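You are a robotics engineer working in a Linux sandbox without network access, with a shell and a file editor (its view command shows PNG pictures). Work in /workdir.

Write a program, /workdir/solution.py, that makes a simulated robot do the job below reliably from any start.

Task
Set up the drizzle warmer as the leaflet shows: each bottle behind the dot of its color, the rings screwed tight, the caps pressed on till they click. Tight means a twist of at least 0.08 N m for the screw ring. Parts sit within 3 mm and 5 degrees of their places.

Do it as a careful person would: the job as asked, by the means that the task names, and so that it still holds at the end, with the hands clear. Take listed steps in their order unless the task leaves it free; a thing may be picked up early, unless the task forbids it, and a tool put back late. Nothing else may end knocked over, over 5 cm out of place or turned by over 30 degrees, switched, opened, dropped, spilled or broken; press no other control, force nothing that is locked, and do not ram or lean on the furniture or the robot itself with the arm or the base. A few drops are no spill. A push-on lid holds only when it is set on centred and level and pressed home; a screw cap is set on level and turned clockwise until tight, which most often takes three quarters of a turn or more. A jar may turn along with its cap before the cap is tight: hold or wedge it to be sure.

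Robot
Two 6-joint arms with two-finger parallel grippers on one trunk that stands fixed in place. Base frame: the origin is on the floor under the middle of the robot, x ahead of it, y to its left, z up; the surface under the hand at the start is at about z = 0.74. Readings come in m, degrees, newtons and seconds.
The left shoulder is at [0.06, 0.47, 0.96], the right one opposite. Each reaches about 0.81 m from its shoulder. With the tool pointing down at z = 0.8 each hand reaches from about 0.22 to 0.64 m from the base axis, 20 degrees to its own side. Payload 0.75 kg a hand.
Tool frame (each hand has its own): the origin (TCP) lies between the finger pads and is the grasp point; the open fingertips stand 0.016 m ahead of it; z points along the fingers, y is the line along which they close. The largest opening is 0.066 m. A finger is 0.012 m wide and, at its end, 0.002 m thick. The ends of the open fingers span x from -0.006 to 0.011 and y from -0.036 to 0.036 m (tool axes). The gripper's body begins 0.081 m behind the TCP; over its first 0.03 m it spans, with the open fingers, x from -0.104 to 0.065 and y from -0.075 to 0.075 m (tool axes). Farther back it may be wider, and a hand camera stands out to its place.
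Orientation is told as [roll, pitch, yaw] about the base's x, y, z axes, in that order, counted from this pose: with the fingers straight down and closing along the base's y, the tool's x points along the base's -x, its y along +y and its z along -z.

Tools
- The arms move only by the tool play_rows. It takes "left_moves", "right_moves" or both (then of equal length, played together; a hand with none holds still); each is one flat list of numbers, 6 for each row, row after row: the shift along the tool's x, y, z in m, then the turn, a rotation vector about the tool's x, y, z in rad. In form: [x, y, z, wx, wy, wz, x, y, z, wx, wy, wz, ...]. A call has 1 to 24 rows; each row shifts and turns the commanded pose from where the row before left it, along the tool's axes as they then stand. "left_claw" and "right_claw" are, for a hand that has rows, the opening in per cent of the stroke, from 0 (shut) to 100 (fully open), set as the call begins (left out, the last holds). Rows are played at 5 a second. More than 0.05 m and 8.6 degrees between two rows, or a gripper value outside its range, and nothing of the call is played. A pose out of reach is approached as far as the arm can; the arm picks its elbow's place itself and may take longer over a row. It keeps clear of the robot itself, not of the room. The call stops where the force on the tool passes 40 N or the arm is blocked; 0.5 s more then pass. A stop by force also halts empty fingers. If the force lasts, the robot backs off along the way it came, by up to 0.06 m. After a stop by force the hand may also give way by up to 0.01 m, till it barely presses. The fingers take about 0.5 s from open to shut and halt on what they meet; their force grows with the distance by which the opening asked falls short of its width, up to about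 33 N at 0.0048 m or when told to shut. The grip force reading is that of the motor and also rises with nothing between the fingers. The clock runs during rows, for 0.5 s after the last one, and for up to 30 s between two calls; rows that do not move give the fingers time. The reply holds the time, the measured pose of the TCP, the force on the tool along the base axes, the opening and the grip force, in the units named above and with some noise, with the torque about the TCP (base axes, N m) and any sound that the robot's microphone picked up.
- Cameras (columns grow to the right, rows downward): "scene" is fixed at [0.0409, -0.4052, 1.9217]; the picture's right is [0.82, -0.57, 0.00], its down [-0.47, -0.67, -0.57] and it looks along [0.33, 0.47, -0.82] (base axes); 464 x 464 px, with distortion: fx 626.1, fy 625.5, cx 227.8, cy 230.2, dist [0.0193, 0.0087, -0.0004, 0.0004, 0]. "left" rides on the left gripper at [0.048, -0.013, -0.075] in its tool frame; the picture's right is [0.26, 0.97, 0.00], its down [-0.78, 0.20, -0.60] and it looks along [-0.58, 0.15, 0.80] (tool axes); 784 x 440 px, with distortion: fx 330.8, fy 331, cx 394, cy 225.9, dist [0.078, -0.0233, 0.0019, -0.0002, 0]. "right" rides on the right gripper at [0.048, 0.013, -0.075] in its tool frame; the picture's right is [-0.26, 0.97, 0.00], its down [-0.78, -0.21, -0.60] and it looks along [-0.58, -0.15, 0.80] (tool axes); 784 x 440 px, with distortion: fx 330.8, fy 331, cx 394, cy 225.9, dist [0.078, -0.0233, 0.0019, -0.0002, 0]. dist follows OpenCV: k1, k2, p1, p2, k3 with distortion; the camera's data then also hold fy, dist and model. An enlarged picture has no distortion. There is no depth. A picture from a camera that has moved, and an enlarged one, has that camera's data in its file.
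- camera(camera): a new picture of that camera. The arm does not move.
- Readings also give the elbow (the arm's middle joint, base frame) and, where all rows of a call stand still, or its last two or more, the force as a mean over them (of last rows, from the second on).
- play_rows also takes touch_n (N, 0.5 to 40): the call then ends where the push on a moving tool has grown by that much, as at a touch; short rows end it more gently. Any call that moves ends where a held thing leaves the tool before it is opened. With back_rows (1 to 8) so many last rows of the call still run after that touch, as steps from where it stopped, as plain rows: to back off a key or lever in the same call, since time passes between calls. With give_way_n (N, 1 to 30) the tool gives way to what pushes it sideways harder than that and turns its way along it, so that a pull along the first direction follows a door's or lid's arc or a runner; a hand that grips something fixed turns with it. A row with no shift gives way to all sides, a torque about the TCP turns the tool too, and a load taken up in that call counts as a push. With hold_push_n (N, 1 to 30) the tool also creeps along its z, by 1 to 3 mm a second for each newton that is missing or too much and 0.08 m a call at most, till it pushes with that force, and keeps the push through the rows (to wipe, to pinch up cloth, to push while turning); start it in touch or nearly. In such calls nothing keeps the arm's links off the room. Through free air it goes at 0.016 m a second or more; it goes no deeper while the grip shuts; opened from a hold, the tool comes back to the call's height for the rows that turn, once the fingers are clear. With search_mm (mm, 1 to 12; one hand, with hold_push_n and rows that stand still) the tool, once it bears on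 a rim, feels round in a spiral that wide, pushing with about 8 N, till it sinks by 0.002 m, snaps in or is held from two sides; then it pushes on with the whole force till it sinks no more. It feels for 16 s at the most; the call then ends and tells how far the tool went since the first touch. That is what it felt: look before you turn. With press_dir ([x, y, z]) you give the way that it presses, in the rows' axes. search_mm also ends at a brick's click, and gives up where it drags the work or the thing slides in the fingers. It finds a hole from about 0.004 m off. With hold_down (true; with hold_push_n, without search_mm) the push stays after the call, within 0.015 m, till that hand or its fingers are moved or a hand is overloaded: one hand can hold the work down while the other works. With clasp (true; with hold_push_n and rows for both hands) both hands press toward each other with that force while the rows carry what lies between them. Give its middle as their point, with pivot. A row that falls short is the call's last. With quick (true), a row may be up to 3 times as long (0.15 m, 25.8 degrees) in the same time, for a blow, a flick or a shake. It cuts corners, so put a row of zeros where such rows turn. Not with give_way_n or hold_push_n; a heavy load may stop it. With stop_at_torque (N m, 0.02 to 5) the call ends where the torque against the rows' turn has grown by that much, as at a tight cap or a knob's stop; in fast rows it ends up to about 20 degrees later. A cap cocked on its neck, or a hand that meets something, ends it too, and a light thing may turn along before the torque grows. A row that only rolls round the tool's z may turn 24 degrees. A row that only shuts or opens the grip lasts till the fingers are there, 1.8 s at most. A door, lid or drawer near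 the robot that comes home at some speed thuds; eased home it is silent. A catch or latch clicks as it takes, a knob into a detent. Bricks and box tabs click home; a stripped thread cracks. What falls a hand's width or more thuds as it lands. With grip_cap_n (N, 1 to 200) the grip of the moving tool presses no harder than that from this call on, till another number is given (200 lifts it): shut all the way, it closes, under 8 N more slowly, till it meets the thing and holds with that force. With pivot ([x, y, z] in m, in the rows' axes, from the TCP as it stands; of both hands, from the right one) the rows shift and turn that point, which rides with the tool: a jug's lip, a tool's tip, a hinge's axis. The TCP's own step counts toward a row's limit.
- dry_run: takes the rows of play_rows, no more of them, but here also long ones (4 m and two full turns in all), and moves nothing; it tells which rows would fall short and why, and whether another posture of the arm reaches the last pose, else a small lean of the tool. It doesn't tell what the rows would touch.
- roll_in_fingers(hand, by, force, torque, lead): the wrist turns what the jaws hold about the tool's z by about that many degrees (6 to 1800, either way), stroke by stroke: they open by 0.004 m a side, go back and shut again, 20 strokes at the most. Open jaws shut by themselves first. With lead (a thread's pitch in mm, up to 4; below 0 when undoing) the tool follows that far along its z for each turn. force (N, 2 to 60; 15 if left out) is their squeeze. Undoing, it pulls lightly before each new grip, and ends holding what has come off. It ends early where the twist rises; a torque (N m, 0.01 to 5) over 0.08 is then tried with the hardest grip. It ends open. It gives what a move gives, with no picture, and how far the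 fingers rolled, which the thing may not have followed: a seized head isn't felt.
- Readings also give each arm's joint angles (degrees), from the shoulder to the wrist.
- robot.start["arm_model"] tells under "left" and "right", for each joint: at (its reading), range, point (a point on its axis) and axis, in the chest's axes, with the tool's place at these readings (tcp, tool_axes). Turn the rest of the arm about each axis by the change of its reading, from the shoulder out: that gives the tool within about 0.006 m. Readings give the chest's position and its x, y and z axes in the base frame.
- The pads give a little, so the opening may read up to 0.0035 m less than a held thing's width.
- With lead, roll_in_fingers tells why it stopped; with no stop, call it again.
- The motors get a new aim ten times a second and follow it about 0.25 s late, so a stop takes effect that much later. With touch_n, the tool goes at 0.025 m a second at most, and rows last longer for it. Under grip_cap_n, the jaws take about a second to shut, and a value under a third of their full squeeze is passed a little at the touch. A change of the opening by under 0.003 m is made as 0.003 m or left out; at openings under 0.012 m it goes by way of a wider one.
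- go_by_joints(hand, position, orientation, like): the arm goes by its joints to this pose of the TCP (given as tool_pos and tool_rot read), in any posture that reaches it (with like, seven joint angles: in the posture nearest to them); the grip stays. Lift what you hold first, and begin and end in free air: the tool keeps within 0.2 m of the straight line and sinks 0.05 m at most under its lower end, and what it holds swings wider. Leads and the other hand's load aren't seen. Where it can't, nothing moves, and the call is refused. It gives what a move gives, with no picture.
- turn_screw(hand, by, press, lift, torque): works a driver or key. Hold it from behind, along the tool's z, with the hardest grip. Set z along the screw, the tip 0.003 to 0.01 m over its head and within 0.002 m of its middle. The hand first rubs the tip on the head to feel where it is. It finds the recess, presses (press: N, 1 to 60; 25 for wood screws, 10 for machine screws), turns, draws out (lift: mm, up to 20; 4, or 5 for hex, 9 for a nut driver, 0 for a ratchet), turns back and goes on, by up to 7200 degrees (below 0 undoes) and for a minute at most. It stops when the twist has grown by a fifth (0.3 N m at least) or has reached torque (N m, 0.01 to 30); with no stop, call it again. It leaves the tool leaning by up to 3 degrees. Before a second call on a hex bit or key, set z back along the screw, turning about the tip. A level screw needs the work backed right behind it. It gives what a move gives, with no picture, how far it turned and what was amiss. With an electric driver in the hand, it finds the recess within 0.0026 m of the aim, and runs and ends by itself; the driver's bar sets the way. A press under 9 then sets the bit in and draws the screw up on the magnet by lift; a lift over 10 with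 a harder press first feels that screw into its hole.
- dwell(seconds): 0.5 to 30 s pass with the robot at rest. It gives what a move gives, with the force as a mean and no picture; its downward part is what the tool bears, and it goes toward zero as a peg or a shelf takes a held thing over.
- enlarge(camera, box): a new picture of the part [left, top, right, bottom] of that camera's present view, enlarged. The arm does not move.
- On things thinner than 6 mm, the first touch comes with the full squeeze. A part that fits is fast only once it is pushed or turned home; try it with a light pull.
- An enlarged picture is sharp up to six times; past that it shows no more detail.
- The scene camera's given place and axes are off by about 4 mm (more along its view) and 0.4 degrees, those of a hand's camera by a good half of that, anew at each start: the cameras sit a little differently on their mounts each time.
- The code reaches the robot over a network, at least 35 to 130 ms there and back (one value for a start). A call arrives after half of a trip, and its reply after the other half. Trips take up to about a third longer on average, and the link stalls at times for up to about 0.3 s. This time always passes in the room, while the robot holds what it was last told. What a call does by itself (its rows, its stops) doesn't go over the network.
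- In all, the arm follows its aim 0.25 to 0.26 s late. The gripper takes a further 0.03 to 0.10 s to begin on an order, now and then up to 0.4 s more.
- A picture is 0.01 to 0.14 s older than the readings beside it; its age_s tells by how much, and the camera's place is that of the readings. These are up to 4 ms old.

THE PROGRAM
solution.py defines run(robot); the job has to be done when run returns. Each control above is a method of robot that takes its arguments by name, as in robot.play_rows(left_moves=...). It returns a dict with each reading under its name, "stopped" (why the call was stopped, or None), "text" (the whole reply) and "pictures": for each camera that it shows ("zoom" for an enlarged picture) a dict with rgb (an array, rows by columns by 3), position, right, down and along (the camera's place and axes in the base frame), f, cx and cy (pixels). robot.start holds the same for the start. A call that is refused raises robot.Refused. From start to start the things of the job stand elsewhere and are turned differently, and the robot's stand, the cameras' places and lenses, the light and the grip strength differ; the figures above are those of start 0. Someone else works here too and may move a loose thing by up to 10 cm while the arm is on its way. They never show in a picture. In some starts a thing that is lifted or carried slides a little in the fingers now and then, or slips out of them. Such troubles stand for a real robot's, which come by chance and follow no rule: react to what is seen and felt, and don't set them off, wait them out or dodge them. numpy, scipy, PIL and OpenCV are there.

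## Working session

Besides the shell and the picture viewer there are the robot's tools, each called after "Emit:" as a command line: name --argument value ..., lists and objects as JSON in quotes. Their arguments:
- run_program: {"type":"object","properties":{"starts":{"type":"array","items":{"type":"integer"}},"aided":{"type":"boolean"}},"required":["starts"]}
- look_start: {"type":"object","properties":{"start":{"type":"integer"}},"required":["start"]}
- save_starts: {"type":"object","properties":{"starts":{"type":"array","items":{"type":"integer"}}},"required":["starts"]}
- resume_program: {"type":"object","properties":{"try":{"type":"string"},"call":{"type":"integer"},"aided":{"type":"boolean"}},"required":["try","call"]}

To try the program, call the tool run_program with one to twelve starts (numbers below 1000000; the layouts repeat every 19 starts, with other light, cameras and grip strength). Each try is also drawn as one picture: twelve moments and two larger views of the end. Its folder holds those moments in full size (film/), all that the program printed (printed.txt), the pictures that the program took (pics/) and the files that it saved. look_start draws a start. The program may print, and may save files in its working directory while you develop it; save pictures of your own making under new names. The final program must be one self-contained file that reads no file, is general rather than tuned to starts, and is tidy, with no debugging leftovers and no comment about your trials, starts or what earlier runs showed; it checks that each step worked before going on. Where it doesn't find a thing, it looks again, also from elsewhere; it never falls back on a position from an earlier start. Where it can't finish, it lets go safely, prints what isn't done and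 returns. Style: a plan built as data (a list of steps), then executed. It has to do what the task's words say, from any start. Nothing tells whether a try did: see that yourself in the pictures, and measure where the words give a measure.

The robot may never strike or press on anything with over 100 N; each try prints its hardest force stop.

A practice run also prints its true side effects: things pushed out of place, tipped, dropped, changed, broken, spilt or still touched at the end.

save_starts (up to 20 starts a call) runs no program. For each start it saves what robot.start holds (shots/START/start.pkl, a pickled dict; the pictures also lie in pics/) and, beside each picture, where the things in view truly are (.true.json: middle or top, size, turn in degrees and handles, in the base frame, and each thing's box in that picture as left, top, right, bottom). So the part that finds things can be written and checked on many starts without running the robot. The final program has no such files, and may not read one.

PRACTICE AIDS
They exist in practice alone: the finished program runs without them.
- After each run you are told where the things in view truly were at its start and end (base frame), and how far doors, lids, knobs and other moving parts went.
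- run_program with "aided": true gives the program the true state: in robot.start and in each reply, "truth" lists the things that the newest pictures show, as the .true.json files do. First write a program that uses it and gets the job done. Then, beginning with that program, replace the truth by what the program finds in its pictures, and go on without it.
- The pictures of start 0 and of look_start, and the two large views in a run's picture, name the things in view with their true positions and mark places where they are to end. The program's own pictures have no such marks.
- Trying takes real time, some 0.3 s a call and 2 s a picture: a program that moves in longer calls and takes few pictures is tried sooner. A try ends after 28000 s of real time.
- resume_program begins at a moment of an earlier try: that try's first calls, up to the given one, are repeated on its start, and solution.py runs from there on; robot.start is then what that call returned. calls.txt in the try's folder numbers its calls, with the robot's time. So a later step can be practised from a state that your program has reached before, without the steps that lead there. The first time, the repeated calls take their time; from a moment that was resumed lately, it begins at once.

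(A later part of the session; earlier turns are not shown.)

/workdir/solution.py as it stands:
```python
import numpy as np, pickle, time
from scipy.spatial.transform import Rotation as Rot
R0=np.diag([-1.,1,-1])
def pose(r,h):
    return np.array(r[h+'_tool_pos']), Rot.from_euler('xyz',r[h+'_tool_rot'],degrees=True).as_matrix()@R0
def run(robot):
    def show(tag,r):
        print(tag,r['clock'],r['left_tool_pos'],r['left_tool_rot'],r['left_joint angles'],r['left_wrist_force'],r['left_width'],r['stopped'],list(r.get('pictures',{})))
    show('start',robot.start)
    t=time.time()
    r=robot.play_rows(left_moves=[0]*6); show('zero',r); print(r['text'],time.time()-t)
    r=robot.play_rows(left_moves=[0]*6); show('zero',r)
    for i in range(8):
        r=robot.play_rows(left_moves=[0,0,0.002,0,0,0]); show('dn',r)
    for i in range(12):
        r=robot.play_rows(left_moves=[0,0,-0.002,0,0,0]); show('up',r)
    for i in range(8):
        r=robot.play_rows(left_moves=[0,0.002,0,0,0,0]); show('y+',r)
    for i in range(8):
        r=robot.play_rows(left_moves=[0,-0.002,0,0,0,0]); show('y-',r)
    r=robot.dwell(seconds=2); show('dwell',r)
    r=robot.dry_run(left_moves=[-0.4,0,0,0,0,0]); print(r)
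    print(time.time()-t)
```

Emit:
run_program --starts '[0]'

```text
start 0: the program ran to its end; ended at 31 s after 40 calls; force stops 0; side effects: none; picture: runs/003_start0/film.png
truly, at the start (base frame, m): drizzle warmer middle [0.533, 0.28, 0.765], turned -90.0 degrees; warmer liner middle [0.406, 0.298, 0.763], turned 91.0 degrees; warmer cover middle [0.308, 0.291, 0.746], turned -91.0 degrees; pink candy bottle middle [0.397, 0.503, 0.795], turned -53.0 degrees; piping nozzle middle [0.581, -0.103, 0.756], turned -163.0 degrees; white candy bottle middle [0.336, 0.449, 0.795], turned 175.0 degrees; piping nozzle middle [0.366, -0.089, 0.756], turned -1.0 degrees; chocolate bottle middle [0.438, 0.562, 0.795], turned -93.0 degrees; piping nozzle middle [0.634, 0.34, 0.756], turned 118.0 degrees; blue candy bottle middle [0.306, 0.578, 0.795], turned -100.0 degrees; piping nozzle middle [0.311, 0.139, 0.756], turned 145.0 degrees; candy thermometer middle [0.43, 0.65, 0.749], turned 52.0 degrees; screw ring middle [0.393, 0.077, 0.747], turned -114.0 degrees; tip cap middle [0.414, -0.004, 0.749], turned -55.0 degrees; screw ring middle [0.389, 0.142, 0.747], turned -68.0 degrees; tip cap middle [0.295, -0.022, 0.749], turned -92.0 degrees
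truly, at the end (base frame, m): drizzle warmer middle [0.533, 0.28, 0.765], turned -90.0 degrees; warmer liner middle [0.406, 0.298, 0.763], turned 91.0 degrees; warmer cover middle [0.308, 0.291, 0.746], turned -91.0 degrees; pink candy bottle middle [0.397, 0.503, 0.795], turned -53.0 degrees; piping nozzle middle [0.581, -0.103, 0.756], turned -163.0 degrees; white candy bottle middle [0.336, 0.449, 0.795], turned 175.0 degrees; piping nozzle middle [0.366, -0.089, 0.756], turned -1.0 degrees; chocolate bottle middle [0.438, 0.562, 0.795], turned -93.0 degrees; piping nozzle middle [0.634, 0.34, 0.756], turned 118.0 degrees; blue candy bottle middle [0.306, 0.578, 0.795], turned -100.0 degrees; piping nozzle middle [0.311, 0.139, 0.756], turned 145.0 degrees; candy thermometer middle [0.43, 0.65, 0.749], turned 52.0 degrees; screw ring middle [0.393, 0.077, 0.747], turned -114.0 degrees; tip cap middle [0.414, -0.004, 0.749], turned -55.0 degrees; screw ring middle [0.389, 0.142, 0.747], turned -68.0 degrees; tip cap middle [0.295, -0.022, 0.749], turned -92.0 degrees
 [-3.8, 3.3, -6.7] 0.0659 None []
y+ 17.4 [0.4355, 0.301, 1.0076] [0.6, 1.3, -0.2] [24.3, 11.6, 0.0, 85.0, 0.0, 84.9, 24.1] [-3.6, 2.4, -6.0] 0.0659 None []
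y+ 18.1 [0.436, 0.302, 1.0079] [0.6, 1.3, -0.1] [24.1, 11.6, 0.0, 84.9, 0.0, 84.9, 23.9] [5.7, -2.5, -1.3] 0.0659 None []
y+ 18.9 [0.437, 0.3044, 1.0079] [0.6, 1.3, -0.1] [23.7, 11.6, 0.0, 84.9, 0.0, 84.9, 23.6] [8.6, -4.9, -0.3] 0.0659 None []
y+ 19.7 [0.4376, 0.306, 1.008] [0.6, 1.3, -0.1] [23.5, 11.6, 0.0, 84.9, 0.0, 84.9, 23.3] [9.6, -4.8, 0.2] 0.0659 None []
y+ 20.4 [0.4382, 0.3079, 1.0084] [0.6, 1.3, -0.1] [23.2, 11.5, 0.0, 85.0, 0.0, 84.9, 23.0] [14.2, -6.1, 1.9] 0.0659 None []
y+ 21.2 [0.4378, 0.3102, 1.0085] [0.6, 1.3, -0.2] [22.9, 11.3, 0.0, 85.2, 0.0, 84.9, 22.7] [14.6, -6.2, 3.0] 0.0659 None []
y+ 21.9 [0.4377, 0.3122, 1.0075] [0.7, 1.5, -0.2] [22.7, 11.3, 0.0, 85.5, 0.0, 84.9, 22.5] [15.4, -6.8, 3.3] 0.0659 None []
y+ 22.7 [0.4377, 0.3141, 1.0075] [0.7, 1.5, -0.1] [22.5, 11.1, 0.0, 85.7, 0.0, 84.8, 22.3] [14.7, -6.7, 3.1] 0.0659 None []
y- 23.4 [0.4376, 0.3141, 1.0075] [0.7, 1.5, -0.1] [22.5, 11.1, 0.0, 85.7, 0.0, 84.8, 22.3] [12.1, -5.9, 1.9] 0.0659 None []
y- 24.2 [0.4373, 0.3136, 1.0076] [0.7, 1.5, -0.1] [22.5, 11.1, 0.0, 85.7, 0.0, 84.8, 22.3] [2.3, 0.0, -2.1] 0.0659 None []
y- 24.9 [0.4365, 0.3117, 1.0079] [0.7, 1.4, -0.2] [22.9, 11.0, 0.0, 85.7, 0.0, 84.8, 22.6] [-2.1, 1.0, -5.6] 0.0659 None []
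y- 25.7 [0.4357, 0.3101, 1.0082] [0.7, 1.4, -0.2] [23.1, 11.0, 0.0, 85.7, 0.0, 84.8, 22.9] [-2.8, 2.2, -4.9] 0.0659 None []
y- 26.5 [0.435, 0.3083, 1.0083] [0.6, 1.4, -0.1] [23.4, 11.0, 0.0, 85.7, 0.0, 84.8, 23.2] [-6.0, 3.3, -4.8] 0.0659 None []
y- 27.2 [0.4345, 0.3064, 1.0089] [0.6, 1.3, -0.1] [23.6, 11.0, 0.0, 85.6, 0.0, 84.8, 23.5] [-5.5, 3.7, -3.5] 0.0659 None []
y- 28.0 [0.4346, 0.3038, 1.0104] [0.5, 1.0, -0.1] [24.0, 11.0, 0.0, 85.3, 0.0, 84.8, 23.8] [-9.0, 4.1, -4.3] 0.0659 None []
y- 28.7 [0.435, 0.3013, 1.0122] [0.4, 0.7, -0.2] [24.3, 11.0, 0.0, 85.0, 0.0, 84.9, 24.0] [-10.8, 5.3, -5.4] 0.0659 None []
dwell 31.3 [0.4353, 0.301, 1.0126] [0.4, 0.7, -0.2] [24.3, 11.0, 0.0, 84.8, 0.0, 84.9, 24.1] [-9.9, 4.5, -3.7] 0.0659 None []
{'stopped': None, 'text': 'left hand would fall short: row 1 (row 1: the arm is stretched; short by 0.257 m and 0.0 degrees; no clear posture reaches the last pose from here)', 'left hand would fall short': 'row 1 (row 1: the arm is stretched; short by 0.257 m and 0.0 degrees; no clear posture reaches the last pose from here)', 'pictures': {}}
15.635628700256348
```

```bash
cd /workdir; cat runs/003*/printed.txt
```

```text
start 0.0 [0.436, 0.3005, 1.004] [0.4, 0.8, -0.1] [24.3, 11.5, 0.0, 85.8, 0.0, 83.6, 24.1] [0.1, -0.6, 0.9] 0.0659 None ['scene', 'right', 'left']
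zero 0.8 [0.4359, 0.3002, 1.004] [0.4, 0.9, -0.1] [24.3, 11.5, 0.0, 85.8, 0.1, 83.6, 24.1] [0.7, 0.9, -0.7] 0.0659 None []
clock: 0.8
left_tool_pos: [0.4359, 0.3002, 1.004]
left_tool_rot: [0.4, 0.9, -0.1]
left_wrist_force: [0.7, 0.9, -0.7]
left_mean force: [0.08, -0.31, 0.01]
left_wrist_torque: [0.04, -0.17, 0.03]
left_width: 0.0659
left_grasp_force: 0.2
left_joint angles: [24.3, 11.5, 0.0, 85.8, 0.1, 83.6, 24.1]
left_elbow: [0.1679, 0.421, 1.242]
right_tool_pos: [0.2877, -0.0242, 1.0434]
right_tool_rot: [-0.7, 0.3, 0.3]
right_wrist_force: [4.5, 8.3, 4.5]
right_mean force: [3.74, 6.44, 3.82]
right_wrist_torque: [-0.2, 0.17, 0.03]
right_width: 0.0659
right_grasp_force: 0.1
right_joint angles: [63.0, 32.0, 0.0, 46.4, 0.0, 102.4, 62.6]
right_elbow: [0.1551, -0.284, 1.1829]
left joints allow a turn about the tool's z of: [200.0, -150.0]
chest position: [-0.0, 0.0001, 0.9601]
chest axes: [[1.0, 0.0, 0.0], [0.0, 1.0, 0.0], [0.0, 0.0, 1.0]] 0.35794973373413086
zero 1.5 [0.4358, 0.3002, 1.004] [0.4, 0.9, -0.1] [24.3, 11.5, 0.0, 85.8, 0.1, 83.6, 24.1] [-0.8, 1.1, 0.4] 0.0659 None []
dn 2.3 [0.436, 0.3002, 1.004] [0.3, 0.8, -0.2] [24.3, 11.5, 0.0, 85.8, 0.1, 83.6, 24.1] [3.7, -1.0, 3.5] 0.0659 None []
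dn 3.0 [0.4368, 0.3, 1.0036] [0.3, 0.7, -0.2] [24.3, 11.5, 0.0, 85.8, 0.1, 83.4, 24.1] [4.7, -1.8, 3.5] 0.0659 None []
dn 3.8 [0.4368, 0.2998, 1.0025] [0.2, 0.5, -0.2] [24.3, 11.5, 0.0, 86.1, 0.1, 83.0, 24.1] [3.1, -1.9, 5.0] 0.0659 None []
dn 4.5 [0.4368, 0.3, 1.001] [0.2, 0.6, -0.2] [24.3, 11.5, 0.0, 86.4, 0.1, 82.7, 24.1] [1.0, -0.1, 3.9] 0.0659 None []
dn 5.3 [0.4362, 0.2999, 0.9985] [0.2, 0.6, -0.2] [24.3, 11.6, 0.0, 86.8, 0.1, 82.3, 24.0] [3.3, -2.0, 4.9] 0.0659 None []
dn 6.1 [0.437, 0.2998, 0.997] [0.1, 0.4, -0.2] [24.3, 11.6, 0.0, 87.2, 0.1, 81.7, 24.0] [0.6, -1.7, 5.3] 0.0659 None []
dn 6.8 [0.4363, 0.2999, 0.9943] [0.1, 0.4, -0.2] [24.3, 11.6, 0.0, 87.6, 0.1, 81.3, 24.0] [3.3, -1.5, 5.5] 0.0659 None []
dn 7.6 [0.4367, 0.2998, 0.9928] [0.1, 0.4, -0.2] [24.3, 11.6, 0.0, 87.9, 0.1, 80.9, 24.0] [1.4, -1.2, 5.2] 0.0659 None []
up 8.3 [0.4366, 0.2999, 0.9926] [0.1, 0.4, -0.2] [24.3, 11.6, 0.0, 87.9, 0.1, 81.0, 24.0] [-4.8, 1.9, -0.1] 0.0659 None []
up 9.1 [0.4355, 0.3003, 0.9926] [0.2, 0.7, -0.2] [24.3, 11.7, 0.0, 87.9, 0.1, 81.3, 24.0] [-5.5, 1.9, -1.9] 0.0659 None []
up 9.8 [0.4345, 0.3009, 0.9926] [0.4, 1.0, -0.2] [24.3, 11.7, 0.0, 87.8, 0.1, 81.6, 24.0] [-10.1, 3.8, -3.9] 0.0659 None []
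up 10.6 [0.4344, 0.3008, 0.9939] [0.4, 1.2, -0.2] [24.3, 11.7, 0.0, 87.6, 0.1, 82.0, 24.0] [-9.0, 3.9, -4.8] 0.0659 None []
up 11.4 [0.4343, 0.301, 0.9962] [0.5, 1.2, -0.2] [24.3, 11.7, 0.0, 87.1, 0.1, 82.5, 24.0] [-9.7, 3.9, -5.6] 0.0659 None []
up 12.1 [0.4347, 0.3009, 0.9975] [0.5, 1.2, -0.2] [24.3, 11.7, 0.0, 86.8, 0.0, 82.9, 24.0] [-5.8, 3.6, -4.8] 0.0659 None []
up 12.9 [0.4349, 0.301, 0.9979] [0.5, 1.2, -0.2] [24.3, 11.7, 0.0, 86.8, 0.0, 82.9, 24.0] [-6.5, 3.2, -5.2] 0.0659 None []
up 13.6 [0.4349, 0.301, 1.0007] [0.6, 1.2, -0.2] [24.3, 11.7, 0.0, 86.3, 0.0, 83.4, 24.0] [-7.3, 4.3, -5.8] 0.0659 None []
up 14.4 [0.4353, 0.3009, 1.0021] [0.6, 1.2, -0.2] [24.3, 11.7, 0.0, 86.0, 0.0, 83.7, 24.0] [-6.7, 2.8, -5.9] 0.0659 None []
up 15.1 [0.4352, 0.3012, 1.0043] [0.6, 1.3, -0.2] [24.3, 11.7, 0.0, 85.6, 0.0, 84.2, 24.1] [-5.7, 3.3, -6.8] 0.0659 None []
up 15.9 [0.435, 0.3012, 1.0045] [0.6, 1.3, -0.2] [24.3, 11.7, 0.0, 85.6, 0.0, 84.3, 24.1] [-3.0, 1.3, -4.5] 0.0659 None []
up 16.6 [0.4354, 0.301, 1.0073] [0.6, 1.3, -0.2] [24.3, 11.6, 0.0, 85.0, 0.0, 84.9, 24.1] [-3.8, 3.3, -6.7] 0.0659 None []
y+ 17.4 [0.4355, 0.301, 1.0076] [0.6, 1.3, -0.2] [24.3, 11.6, 0.0, 85.0, 0.0, 84.9, 24.1] [-3.6, 2.4, -6.0] 0.0659 None []
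y+ 18.1 [0.436, 0.302, 1.0079] [0.6, 1.3, -0.1] [24.1, 11.6, 0.0, 84.9, 0.0, 84.9, 23.9] [5.7, -2.5, -1.3] 0.0659 None []
y+ 18.9 [0.437, 0.3044, 1.0079] [0.6, 1.3, -0.1] [23.7, 11.6, 0.0, 84.9, 0.0, 84.9, 23.6] [8.6, -4.9, -0.3] 0.0659 None []
y+ 19.7 [0.4376, 0.306, 1.008] [0.6, 1.3, -0.1] [23.5, 11.6, 0.0, 84.9, 0.0, 84.9, 23.3] [9.6, -4.8, 0.2] 0.0659 None []
y+ 20.4 [0.4382, 0.3079, 1.0084] [0.6, 1.3, -0.1] [23.2, 11.5, 0.0, 85.0, 0.0, 84.9, 23.0] [14.2, -6.1, 1.9] 0.0659 None []
y+ 21.2 [0.4378, 0.3102, 1.0085] [0.6, 1.3, -0.2] [22.9, 11.3, 0.0, 85.2, 0.0, 84.9, 22.7] [14.6, -6.2, 3.0] 0.0659 None []
y+ 21.9 [0.4377, 0.3122, 1.0075] [0.7, 1.5, -0.2] [22.7, 11.3, 0.0, 85.5, 0.0, 84.9, 22.5] [15.4, -6.8, 3.3] 0.0659 None []
y+ 22.7 [0.4377, 0.3141, 1.0075] [0.7, 1.5, -0.1] [22.5, 11.1, 0.0, 85.7, 0.0, 84.8, 22.3] [14.7, -6.7, 3.1] 0.0659 None []
y- 23.4 [0.4376, 0.3141, 1.0075] [0.7, 1.5, -0.1] [22.5, 11.1, 0.0, 85.7, 0.0, 84.8, 22.3] [12.1, -5.9, 1.9] 0.0659 None []
y- 24.2 [0.4373, 0.3136, 1.0076] [0.7, 1.5, -0.1] [22.5, 11.1, 0.0, 85.7, 0.0, 84.8, 22.3] [2.3, 0.0, -2.1] 0.0659 None []
y- 24.9 [0.4365, 0.3117, 1.0079] [0.7, 1.4, -0.2] [22.9, 11.0, 0.0, 85.7, 0.0, 84.8, 22.6] [-2.1, 1.0, -5.6] 0.0659 None []
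y- 25.7 [0.4357, 0.3101, 1.0082] [0.7, 1.4, -0.2] [23.1, 11.0, 0.0, 85.7, 0.0, 84.8, 22.9] [-2.8, 2.2, -4.9] 0.0659 None []
y- 26.5 [0.435, 0.3083, 1.0083] [0.6, 1.4, -0.1] [23.4, 11.0, 0.0, 85.7, 0.0, 84.8, 23.2] [-6.0, 3.3, -4.8] 0.0659 None []
y- 27.2 [0.4345, 0.3064, 1.0089] [0.6, 1.3, -0.1] [23.6, 11.0, 0.0, 85.6, 0.0, 84.8, 23.5] [-5.5, 3.7, -3.5] 0.0659 None []
y- 28.0 [0.4346, 0.3038, 1.0104] [0.5, 1.0, -0.1] [24.0, 11.0, 0.0, 85.3, 0.0, 84.8, 23.8] [-9.0, 4.1, -4.3] 0.0659 None []
y- 28.7 [0.435, 0.3013, 1.0122] [0.4, 0.7, -0.2] [24.3, 11.0, 0.0, 85.0, 0.0, 84.9, 24.0] [-10.8, 5.3, -5.4] 0.0659 None []
dwell 31.3 [0.4353, 0.301, 1.0126] [0.4, 0.7, -0.2] [24.3, 11.0, 0.0, 84.8, 0.0, 84.9, 24.1] [-9.9, 4.5, -3.7] 0.0659 None []
{'stopped': None, 'text': 'left hand would fall short: row 1 (row 1: the arm is stretched; short by 0.257 m and 0.0 degrees; no clear posture reaches the last pose from here)', 'left hand would fall short': 'row 1 (row 1: the arm is stretched; short by 0.257 m and 0.0 degrees; no clear posture reaches the last pose from here)', 'pictures': {}}
15.635628700256348
```

```bash
cd /workdir; mkdir -p exp; cat > exp/base.py <<'E'
import numpy as np, pickle, time, cv2
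from scipy.spatial.transform import Rotation as Rot
R0=np.diag([-1.,1,-1])
D=np.radians
def Rx(a): c,s=np.cos(a),np.sin(a); return np.array([[1,0,0],[0,c,-s],[0,s,c]])
def Ry(a): c,s=np.cos(a),np.sin(a); return np.array([[c,0,s],[0,1,0],[-s,0,c]])
def Rz(a): c,s=np.cos(a),np.sin(a); return np.array([[c,-s,0],[s,c,0],[0,0,1]])
SH={'left':np.array([.06,.47,.96]),'right':np.array([.06,-.47,.96])}
LU=np.hypot(.06,.3);AU=np.arctan2(.06,.3);LF=.3;LT=.1998
def fk(h,q):
    a,s,e,r,p,w=q
    el=SH[h]+Rz(a)@Ry(s)@np.array([.06,0,.3])
    Rf=Rz(a)@Ry(s+e)
    Rt=Rf@Rz(r)@Ry(p)@Rz(w)
    return el+Rf[:,2]*LF+Rt[:,2]*LT,Rt
def ik(h,p,R):
    v=p-LT*R[:,2]-SH[h]
    a=np.arctan2(v[1],v[0]);rr=np.hypot(v[0],v[1]);d=np.linalg.norm(v)
    if d>LU+LF: return None
    phi=np.arctan2(rr,v[2])
    s=phi-np.arccos((LU**2+d*d-LF**2)/(2*LU*d))-AU
    e=np.arccos((d*d-LU**2-LF**2)/(2*LU*LF))+AU
    M=(Rz(a)@Ry(s+e)).T@R
    return np.array([a,s,e,np.arctan2(M[1,2],M[0,2]),np.arccos(M[2,2]),np.arctan2(M[2,1],-M[2,0])])
def pose(r,h):
    return np.array(r[h+'_tool_pos']), Rot.from_euler('xyz',r[h+'_tool_rot'],degrees=True).as_matrix()@R0
def ori(h,p,tilt=0,spin=0,side=0):
    az=np.arctan2(p[1]-SH[h][1],p[0]-SH[h][0])
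    return Rz(az)@Rx(D(side))@Ry(D(-tilt))@Rz(D(spin))@R0
class Arm:
    def __init__(s,robot,h):
        s.robot=robot;s.h=h;s.p,s.R=pose(robot.start,h);s.r=robot.start
    def go(s,p,R,step=.04,ang=7,hold=1,**kw):
        p=np.array(p,float)
        q0=ik(s.h,s.p,s.R);q1=ik(s.h,p,R)
        n=int(max(1,np.ceil(np.linalg.norm(p-s.p)/step),np.ceil(np.degrees(Rot.from_matrix(s.R.T@R).magnitude())/ang)))
        rv=Rot.from_matrix(s.R.T@R).as_rotvec()
        rows=[];pp,RR=s.p,s.R
        for i in range(1,n+1):
            pi=s.p+(p-s.p)*i/n;Ri=s.R@Rot.from_rotvec(rv*i/n).as_matrix()
            rows.append(list(RR.T@(pi-pp))+list(rv/n));pp,RR=pi,Ri
        rows+=[[0]*6]*hold
        for i in range(0,len(rows),24):
            s.r=s.robot.play_rows(**{s.h+'_moves':[float(x) for r in rows[i:i+24] for x in r]},**kw)
            if s.r['stopped']: print('STOP',s.r['stopped']);break
        s.p,s.R=p,R
        return s.r
E
cat exp/base.py > solution.py; cat >> solution.py <<'E'
def run(robot):
    A={h:Arm(robot,h) for h in SH}
    log=[]
    rng=np.random.default_rng(0)
    def snap(h):
        r=robot.camera(camera=h)
        log.append(dict(h=h,cmd=(A[h].p,A[h].R),r={k:v for k,v in A[h].r.items() if k not in('pictures','truth')},pic=r['pictures'][h],truth=r.get('truth')))
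    pk={'left':np.array([.25,.62,1.05]),'right':np.array([.25,-.45,1.05])}
    for h in A: A[h].go(pk[h],ori(h,pk[h]))
    r=robot.camera(camera='scene');log.append(dict(h='scene',pic=r['pictures']['scene'],truth=r.get('truth')))
    for h,N in (('left',44),('right',24)):
        k=0
        while k<N:
            if h=='left': p=np.array([rng.uniform(.28,.53),rng.uniform(.0,.5),rng.uniform(.92,1.05)])
            else: p=np.array([rng.uniform(.28,.53),rng.uniform(-.15,.15),rng.uniform(.90,1.05)])
            if k%4==3:
                p=A[h].p+rng.normal(size=3)*.008;R=A[h].R@Rot.from_rotvec(rng.normal(size=3)*.03).as_matrix()
            else:
                az=np.arctan2(p[1]-SH[h][1],p[0]-SH[h][0]);az2=np.arctan2(.28-p[1],.72-p[0])
                R=ori(h,p,rng.choice([0,0,rng.uniform(-10,40)]),np.degrees(az2-az)+rng.uniform(-25,25),rng.choice([0,rng.uniform(-15,15)]))
            q=ik(h,p,R)
            if q is None or q[1]>D(62) or q[2]<D(32) or not D(15)<q[4]<D(120): continue
            A[h].go(p,R,hold=2);snap(h);k+=1
        A[h].go(pk[h],ori(h,pk[h]))
    pickle.dump(log,open('log.pkl','wb'))
E
```

```text
(no output)
```

Emit:
run_program --starts '[0]' --aided true

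```text
start 0: the program ran to its end; ended at 149 s after 141 calls; force stops 0; side effects: none; picture: runs/004_start0/film.png
truly, at the start (base frame, m): drizzle warmer middle [0.533, 0.28, 0.765], turned -90.0 degrees; warmer liner middle [0.406, 0.298, 0.763], turned 91.0 degrees; warmer cover middle [0.308, 0.291, 0.746], turned -91.0 degrees; pink candy bottle middle [0.397, 0.503, 0.795], turned -53.0 degrees; piping nozzle middle [0.581, -0.103, 0.756], turned -163.0 degrees; white candy bottle middle [0.336, 0.449, 0.795], turned 175.0 degrees; piping nozzle middle [0.366, -0.089, 0.756], turned -1.0 degrees; chocolate bottle middle [0.438, 0.562, 0.795], turned -93.0 degrees; piping nozzle middle [0.634, 0.34, 0.756], turned 118.0 degrees; blue candy bottle middle [0.306, 0.578, 0.795], turned -100.0 degrees; piping nozzle middle [0.311, 0.139, 0.756], turned 145.0 degrees; candy thermometer middle [0.43, 0.65, 0.749], turned 52.0 degrees; screw ring middle [0.393, 0.077, 0.747], turned -114.0 degrees; tip cap middle [0.414, -0.004, 0.749], turned -55.0 degrees; screw ring middle [0.389, 0.142, 0.747], turned -68.0 degrees; tip cap middle [0.295, -0.022, 0.749], turned -92.0 degrees
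truly, at the end (base frame, m): drizzle warmer middle [0.533, 0.28, 0.765], turned -90.0 degrees; warmer liner middle [0.406, 0.298, 0.763], turned 91.0 degrees; warmer cover middle [0.308, 0.291, 0.746], turned -91.0 degrees; pink candy bottle middle [0.397, 0.503, 0.795], turned -53.0 degrees; piping nozzle middle [0.581, -0.103, 0.756], turned -163.0 degrees; white candy bottle middle [0.336, 0.449, 0.795], turned 175.0 degrees; piping nozzle middle [0.366, -0.089, 0.756], turned -1.0 degrees; chocolate bottle middle [0.438, 0.562, 0.795], turned -93.0 degrees; piping nozzle middle [0.634, 0.34, 0.756], turned 118.0 degrees; blue candy bottle middle [0.306, 0.578, 0.795], turned -100.0 degrees; piping nozzle middle [0.311, 0.139, 0.756], turned 145.0 degrees; candy thermometer middle [0.43, 0.65, 0.749], turned 52.0 degrees; screw ring middle [0.393, 0.077, 0.747], turned -114.0 degrees; tip cap middle [0.414, -0.004, 0.749], turned -55.0 degrees; screw ring middle [0.389, 0.142, 0.747], turned -68.0 degrees; tip cap middle [0.295, -0.022, 0.749], turned -92.0 degrees
```

```bash
cd /workdir; ls runs/004_start0; python -c "
import pickle,numpy as np,cv2
L=pickle.load(open('runs/004_start0/log.pkl','rb'))
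ims=[L[i]['pic']['rgb'] for i in (1,2,6,10,15,19,46,50)]
W=np.vstack([np.hstack(ims[i:i+2]) for i in range(0,8,2)])
cv2.imwrite('tmp/m1.png',W[...,::-1])
"
```

```text
calls.txt
film
film.png
log.pkl
pics
printed.txt
solution.py
```

View /workdir/tmp/m1.png

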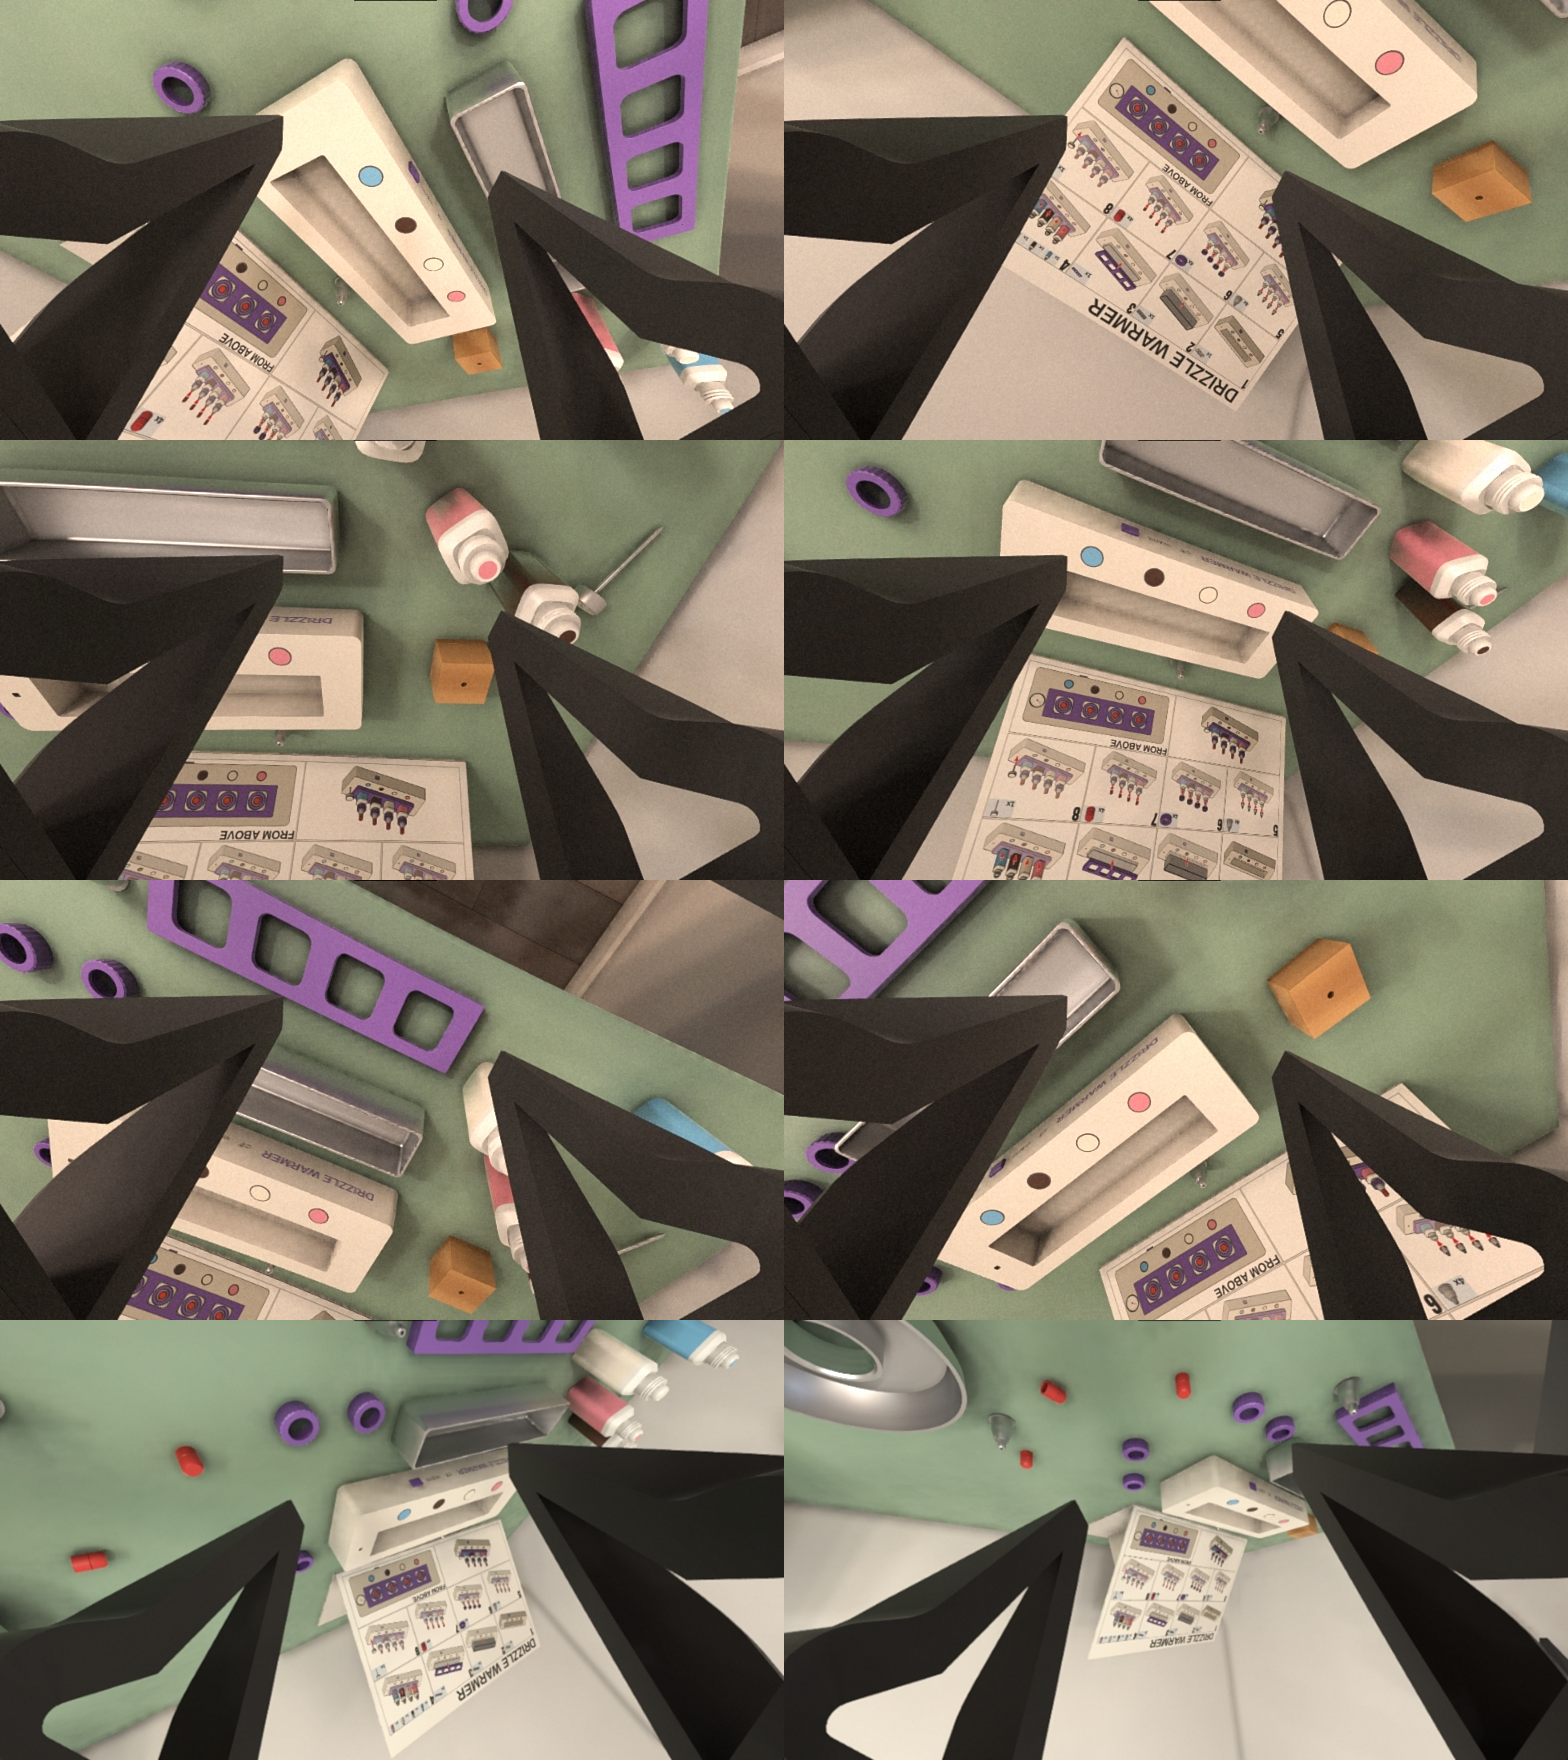

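```bash
cd /workdir; cat > exp/boxfit.py <<'E'
import sys; sys.path.insert(0,'/workdir/exp')
from base import *
from scipy.optimize import least_squares
def circ(r,z,n=32):
    t=np.arange(n)*2*np.pi/n; return np.c_[r*np.cos(t),r*np.sin(t),np.full(n,z)]
def rr(a,b,r,z):
    P=[]
    for k,(sx,sy) in enumerate([(1,1),(-1,1),(-1,-1),(1,-1)]):
        for t in np.linspace(0,np.pi/2,5)+k*np.pi/2: P.append([sx*(a/2-r)+r*np.cos(t),sy*(b/2-r)+r*np.sin(t),z])
    return np.array(P)
def shape(t):
    n=t['name']
    if t['tilt']>3: return None
    if 'ring' in n: return np.vstack([circ(.0165,-.007),circ(.0165,.007)])
    if 'cap' in n: return np.vstack([circ(.007,-.0095),circ(.0065,.007),circ(.005,.0095)])
    if 'nozzle' in n: return np.vstack([circ(.012,-.0165),circ(.012,-.0155),circ(.003,.0165)])
    if 'bottle' in n: return np.vstack([rr(.036,.036,.007,-.055),rr(.036,.036,.007,.025),circ(.012,.045),circ(.008,.055)])
    if 'cover' in n: return np.vstack([rr(.238,.058,.001,-.0065),rr(.238,.058,.001,.0065)])
    if 'liner' in n: return np.vstack([rr(.23,.05,.005,-.023),rr(.23,.05,.005,.023)])
    if 'drizzle' in n: return np.vstack([rr(.304,.114,.008,-.025),rr(.304,.114,.008,.025)])
def campose(pic): 
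    R=np.array([pic['right'],pic['down'],pic['along']]).T
    return np.array(pic['position']),Rot.from_matrix(R).as_matrix()
def proj(pic,c,R,P):
    X=(P-c)@R;x=X[:,0]/X[:,2];y=X[:,1]/X[:,2];r2=x*x+y*y
    k=pic.get('dist',np.zeros(5));g=1+k[0]*r2+k[1]*r2*r2
    return np.c_[(x*g+2*k[2]*x*y+k[3]*(r2+2*x*x))*pic['f']+pic['cx'],(y*g+k[2]*(r2+2*y*y)+2*k[3]*x*y)*pic.get('fy',pic['f'])+pic['cy']]
def fit(L):
    T=L[0]['truth'];S=[shape(t) for t in T]
    obs=[]
    for i,l in enumerate(L):
        H,W=l['pic']['rgb'].shape[:2]
        for j,t in enumerate(l['truth']):
            b=t.get('box')
            if b and S[j] is not None and b[0]>3 and b[1]>3 and b[2]<W-3 and b[3]<H-3: obs.append((i,j,np.array(b,float)))
    n=len(L);m=len(T)
    C=[campose(l['pic']) for l in L]
    def res(x):
        cam=x[:6*n].reshape(n,6);ob=x[6*n:6*n+3*m].reshape(m,3);off=x[-4:]
        Rs=Rot.from_rotvec(cam[:,3:]).as_matrix()
        PP=[None if S[j] is None else S[j]@Rz(D(T[j]['yaw'])+ob[j,2]).T+T[j]['centre']+np.r_[ob[j,:2],0] for j in range(m)]
        out=[]
        for i,j,b in obs:
            u=proj(L[i]['pic'],C[i][0]+cam[i,:3],Rs[i]@C[i][1],PP[j]);out.append(np.r_[u.min(0),u.max(0)]-b+off)
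        return np.r_[np.concatenate(out)/.5,(ob/[.0003,.0003,.005]).ravel(),(cam/[.03,.03,.03,.2,.2,.2]).ravel()]
    from scipy.sparse import lil_matrix
    N=6*n+3*m+4;sp=lil_matrix((4*len(obs)+3*m+6*n,N))
    for k,(i,j,b) in enumerate(obs):
        sp[4*k:4*k+4,6*i:6*i+6]=1;sp[4*k:4*k+4,6*n+3*j:6*n+3*j+3]=1;sp[4*k:4*k+4,-4:]=1
    for k in range(3*m): sp[4*len(obs)+k,6*n+k]=1
    for k in range(6*n): sp[4*len(obs)+3*m+k,k]=1
    from scipy.optimize._numdiff import approx_derivative
    x=np.zeros(N)
    for it in range(12):
        r=res(x);J=approx_derivative(res,x,method='2-point',abs_step=1e-6,sparsity=sp).toarray()
        w=np.ones(len(r));k=4*len(obs)
        if it>2: w[:k]=1/np.sqrt(1+(r[:k]/2)**2)
        x-=np.linalg.lstsq(J*w[:,None],r*w,rcond=None)[0]
    cov=np.linalg.inv((J*w[:,None]).T@(J*w[:,None]));sd=np.sqrt(np.diag(cov))
    r=res(x)[:k]*.5;print('rms',r.std(),np.median(abs(r)),'off',x[-4:])
    for j in range(m):
        rj=[r[4*k:4*k+4] for k,o in enumerate(obs) if o[1]==j]
        if rj: print(T[j]['name'],len(rj),np.round(np.std(rj),2),end='; ')
    print()
    return [(C[i][0]+x[6*i:6*i+3],Rot.from_rotvec(x[6*i+3:6*i+6]).as_matrix()@C[i][1],sd[6*i:6*i+6]) for i in range(n)]
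if __name__=='__main__':
    L=pickle.load(open(sys.argv[1],'rb'));F=fit(L);pickle.dump(F,open(sys.argv[1]+'.fit','wb'))
    np.set_printoptions(precision=2,suppress=True,linewidth=200,floatmode='fixed',sign=' ')
    for l,(c,R,sd) in zip(L,F):
        c0,Rc=campose(l['pic'])
        if l['h']=='scene': print((c-c0)*1e3,np.degrees(Rot.from_matrix(R@Rc.T).as_rotvec()),sd);continue
        p,Rt=pose(l['r'],l['h']);pt=c+R@Rc.T@(p-c0);Rtt=R@Rc.T@Rt
        q=ik(l['h'],p,Rt);qt=ik(l['h'],pt,Rtt);qc=ik(l['h'],*l['cmd'])
        if qt is None or sd[3:].max()>.006: continue
        print(l['h'][0],np.round(np.degrees(q)).astype(int),'err',np.degrees(qt-q),'cmd',np.degrees(qc-q),np.round((pt-p)*1e3).astype(int),'%.2f'%np.degrees(sd[3:].max()))
E
time python exp/boxfit.py runs/004_start0/log.pkl
```

```text
Traceback (most recent call last):
  File "/workdir/exp/boxfit.py", line 67, in <module>
    L=pickle.load(open(sys.argv[1],'rb'));F=fit(L);pickle.dump(F,open(sys.argv[1]+'.fit','wb'))
                                            ~~~^^^
  File "/workdir/exp/boxfit.py", line 55, in fit
    r=res(x);J=approx_derivative(res,x,method='2-point',abs_step=1e-6,sparsity=sp).toarray()
  File "/workdir/exp/boxfit.py", line 45, in res
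    return np.r_[np.concatenate(out)/.5,(ob/[.0003,.0003,.005]).ravel(),(cam/[.03,.03,.03,.2,.2,.2]).ravel()]
                 ~~~~~~~~~~~~~~^^^^^
ValueError: need at least one array to concatenate

real	0m0.387s
user	0m0.459s
sys	0m0.087s
```

```bash
cd /workdir; python -c "
import pickle,numpy as np,cv2
L=pickle.load(open('runs/004_start0/log.pkl','rb'))
print(L[0]['truth'][:2]);print(L[3]['truth'][:2]); print(L[3]['r'].keys())
"; ls runs/004_start0/pics | head -12
```

```text
[{'name': 'drizzle warmer', 'centre': [0.533, 0.28, 0.765], 'size': [0.304, 0.115, 0.05], 'yaw': -90.0, 'tilt': 0, 'foot_top_z': [0.74, 0.79]}, {'name': 'warmer liner', 'centre': [0.406, 0.298, 0.763], 'size': [0.23, 0.05, 0.046], 'yaw': 91.0, 'tilt': 0, 'foot_top_z': [0.74, 0.786]}]
[{'name': 'drizzle warmer', 'centre': [0.533, 0.28, 0.765], 'size': [0.304, 0.115, 0.05], 'yaw': -90.0, 'tilt': 0, 'foot_top_z': [0.74, 0.79]}, {'name': 'warmer liner', 'centre': [0.406, 0.298, 0.763], 'size': [0.23, 0.05, 0.046], 'yaw': 91.0, 'tilt': 0, 'foot_top_z': [0.74, 0.786]}]
dict_keys(['stopped', 'text', 'clock', 'left_tool_pos', 'left_tool_rot', 'left_wrist_force', 'left_mean force', 'left_wrist_torque', 'left_width', 'left_grasp_force', 'left_joint angles', 'left_elbow', 'right_tool_pos', 'right_tool_rot', 'right_wrist_force', 'right_mean force', 'right_wrist_torque', 'right_width', 'right_grasp_force', 'right_joint angles', 'right_elbow', "left joints allow a turn about the tool's z of", 'chest position', 'chest axes'])
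000_left.json
000_left.png
000_right.json
000_right.png
000_scene.json
000_scene.png
004_scene.json
004_scene.png
006_left.json
006_left.png
009_left.json
009_left.png
```

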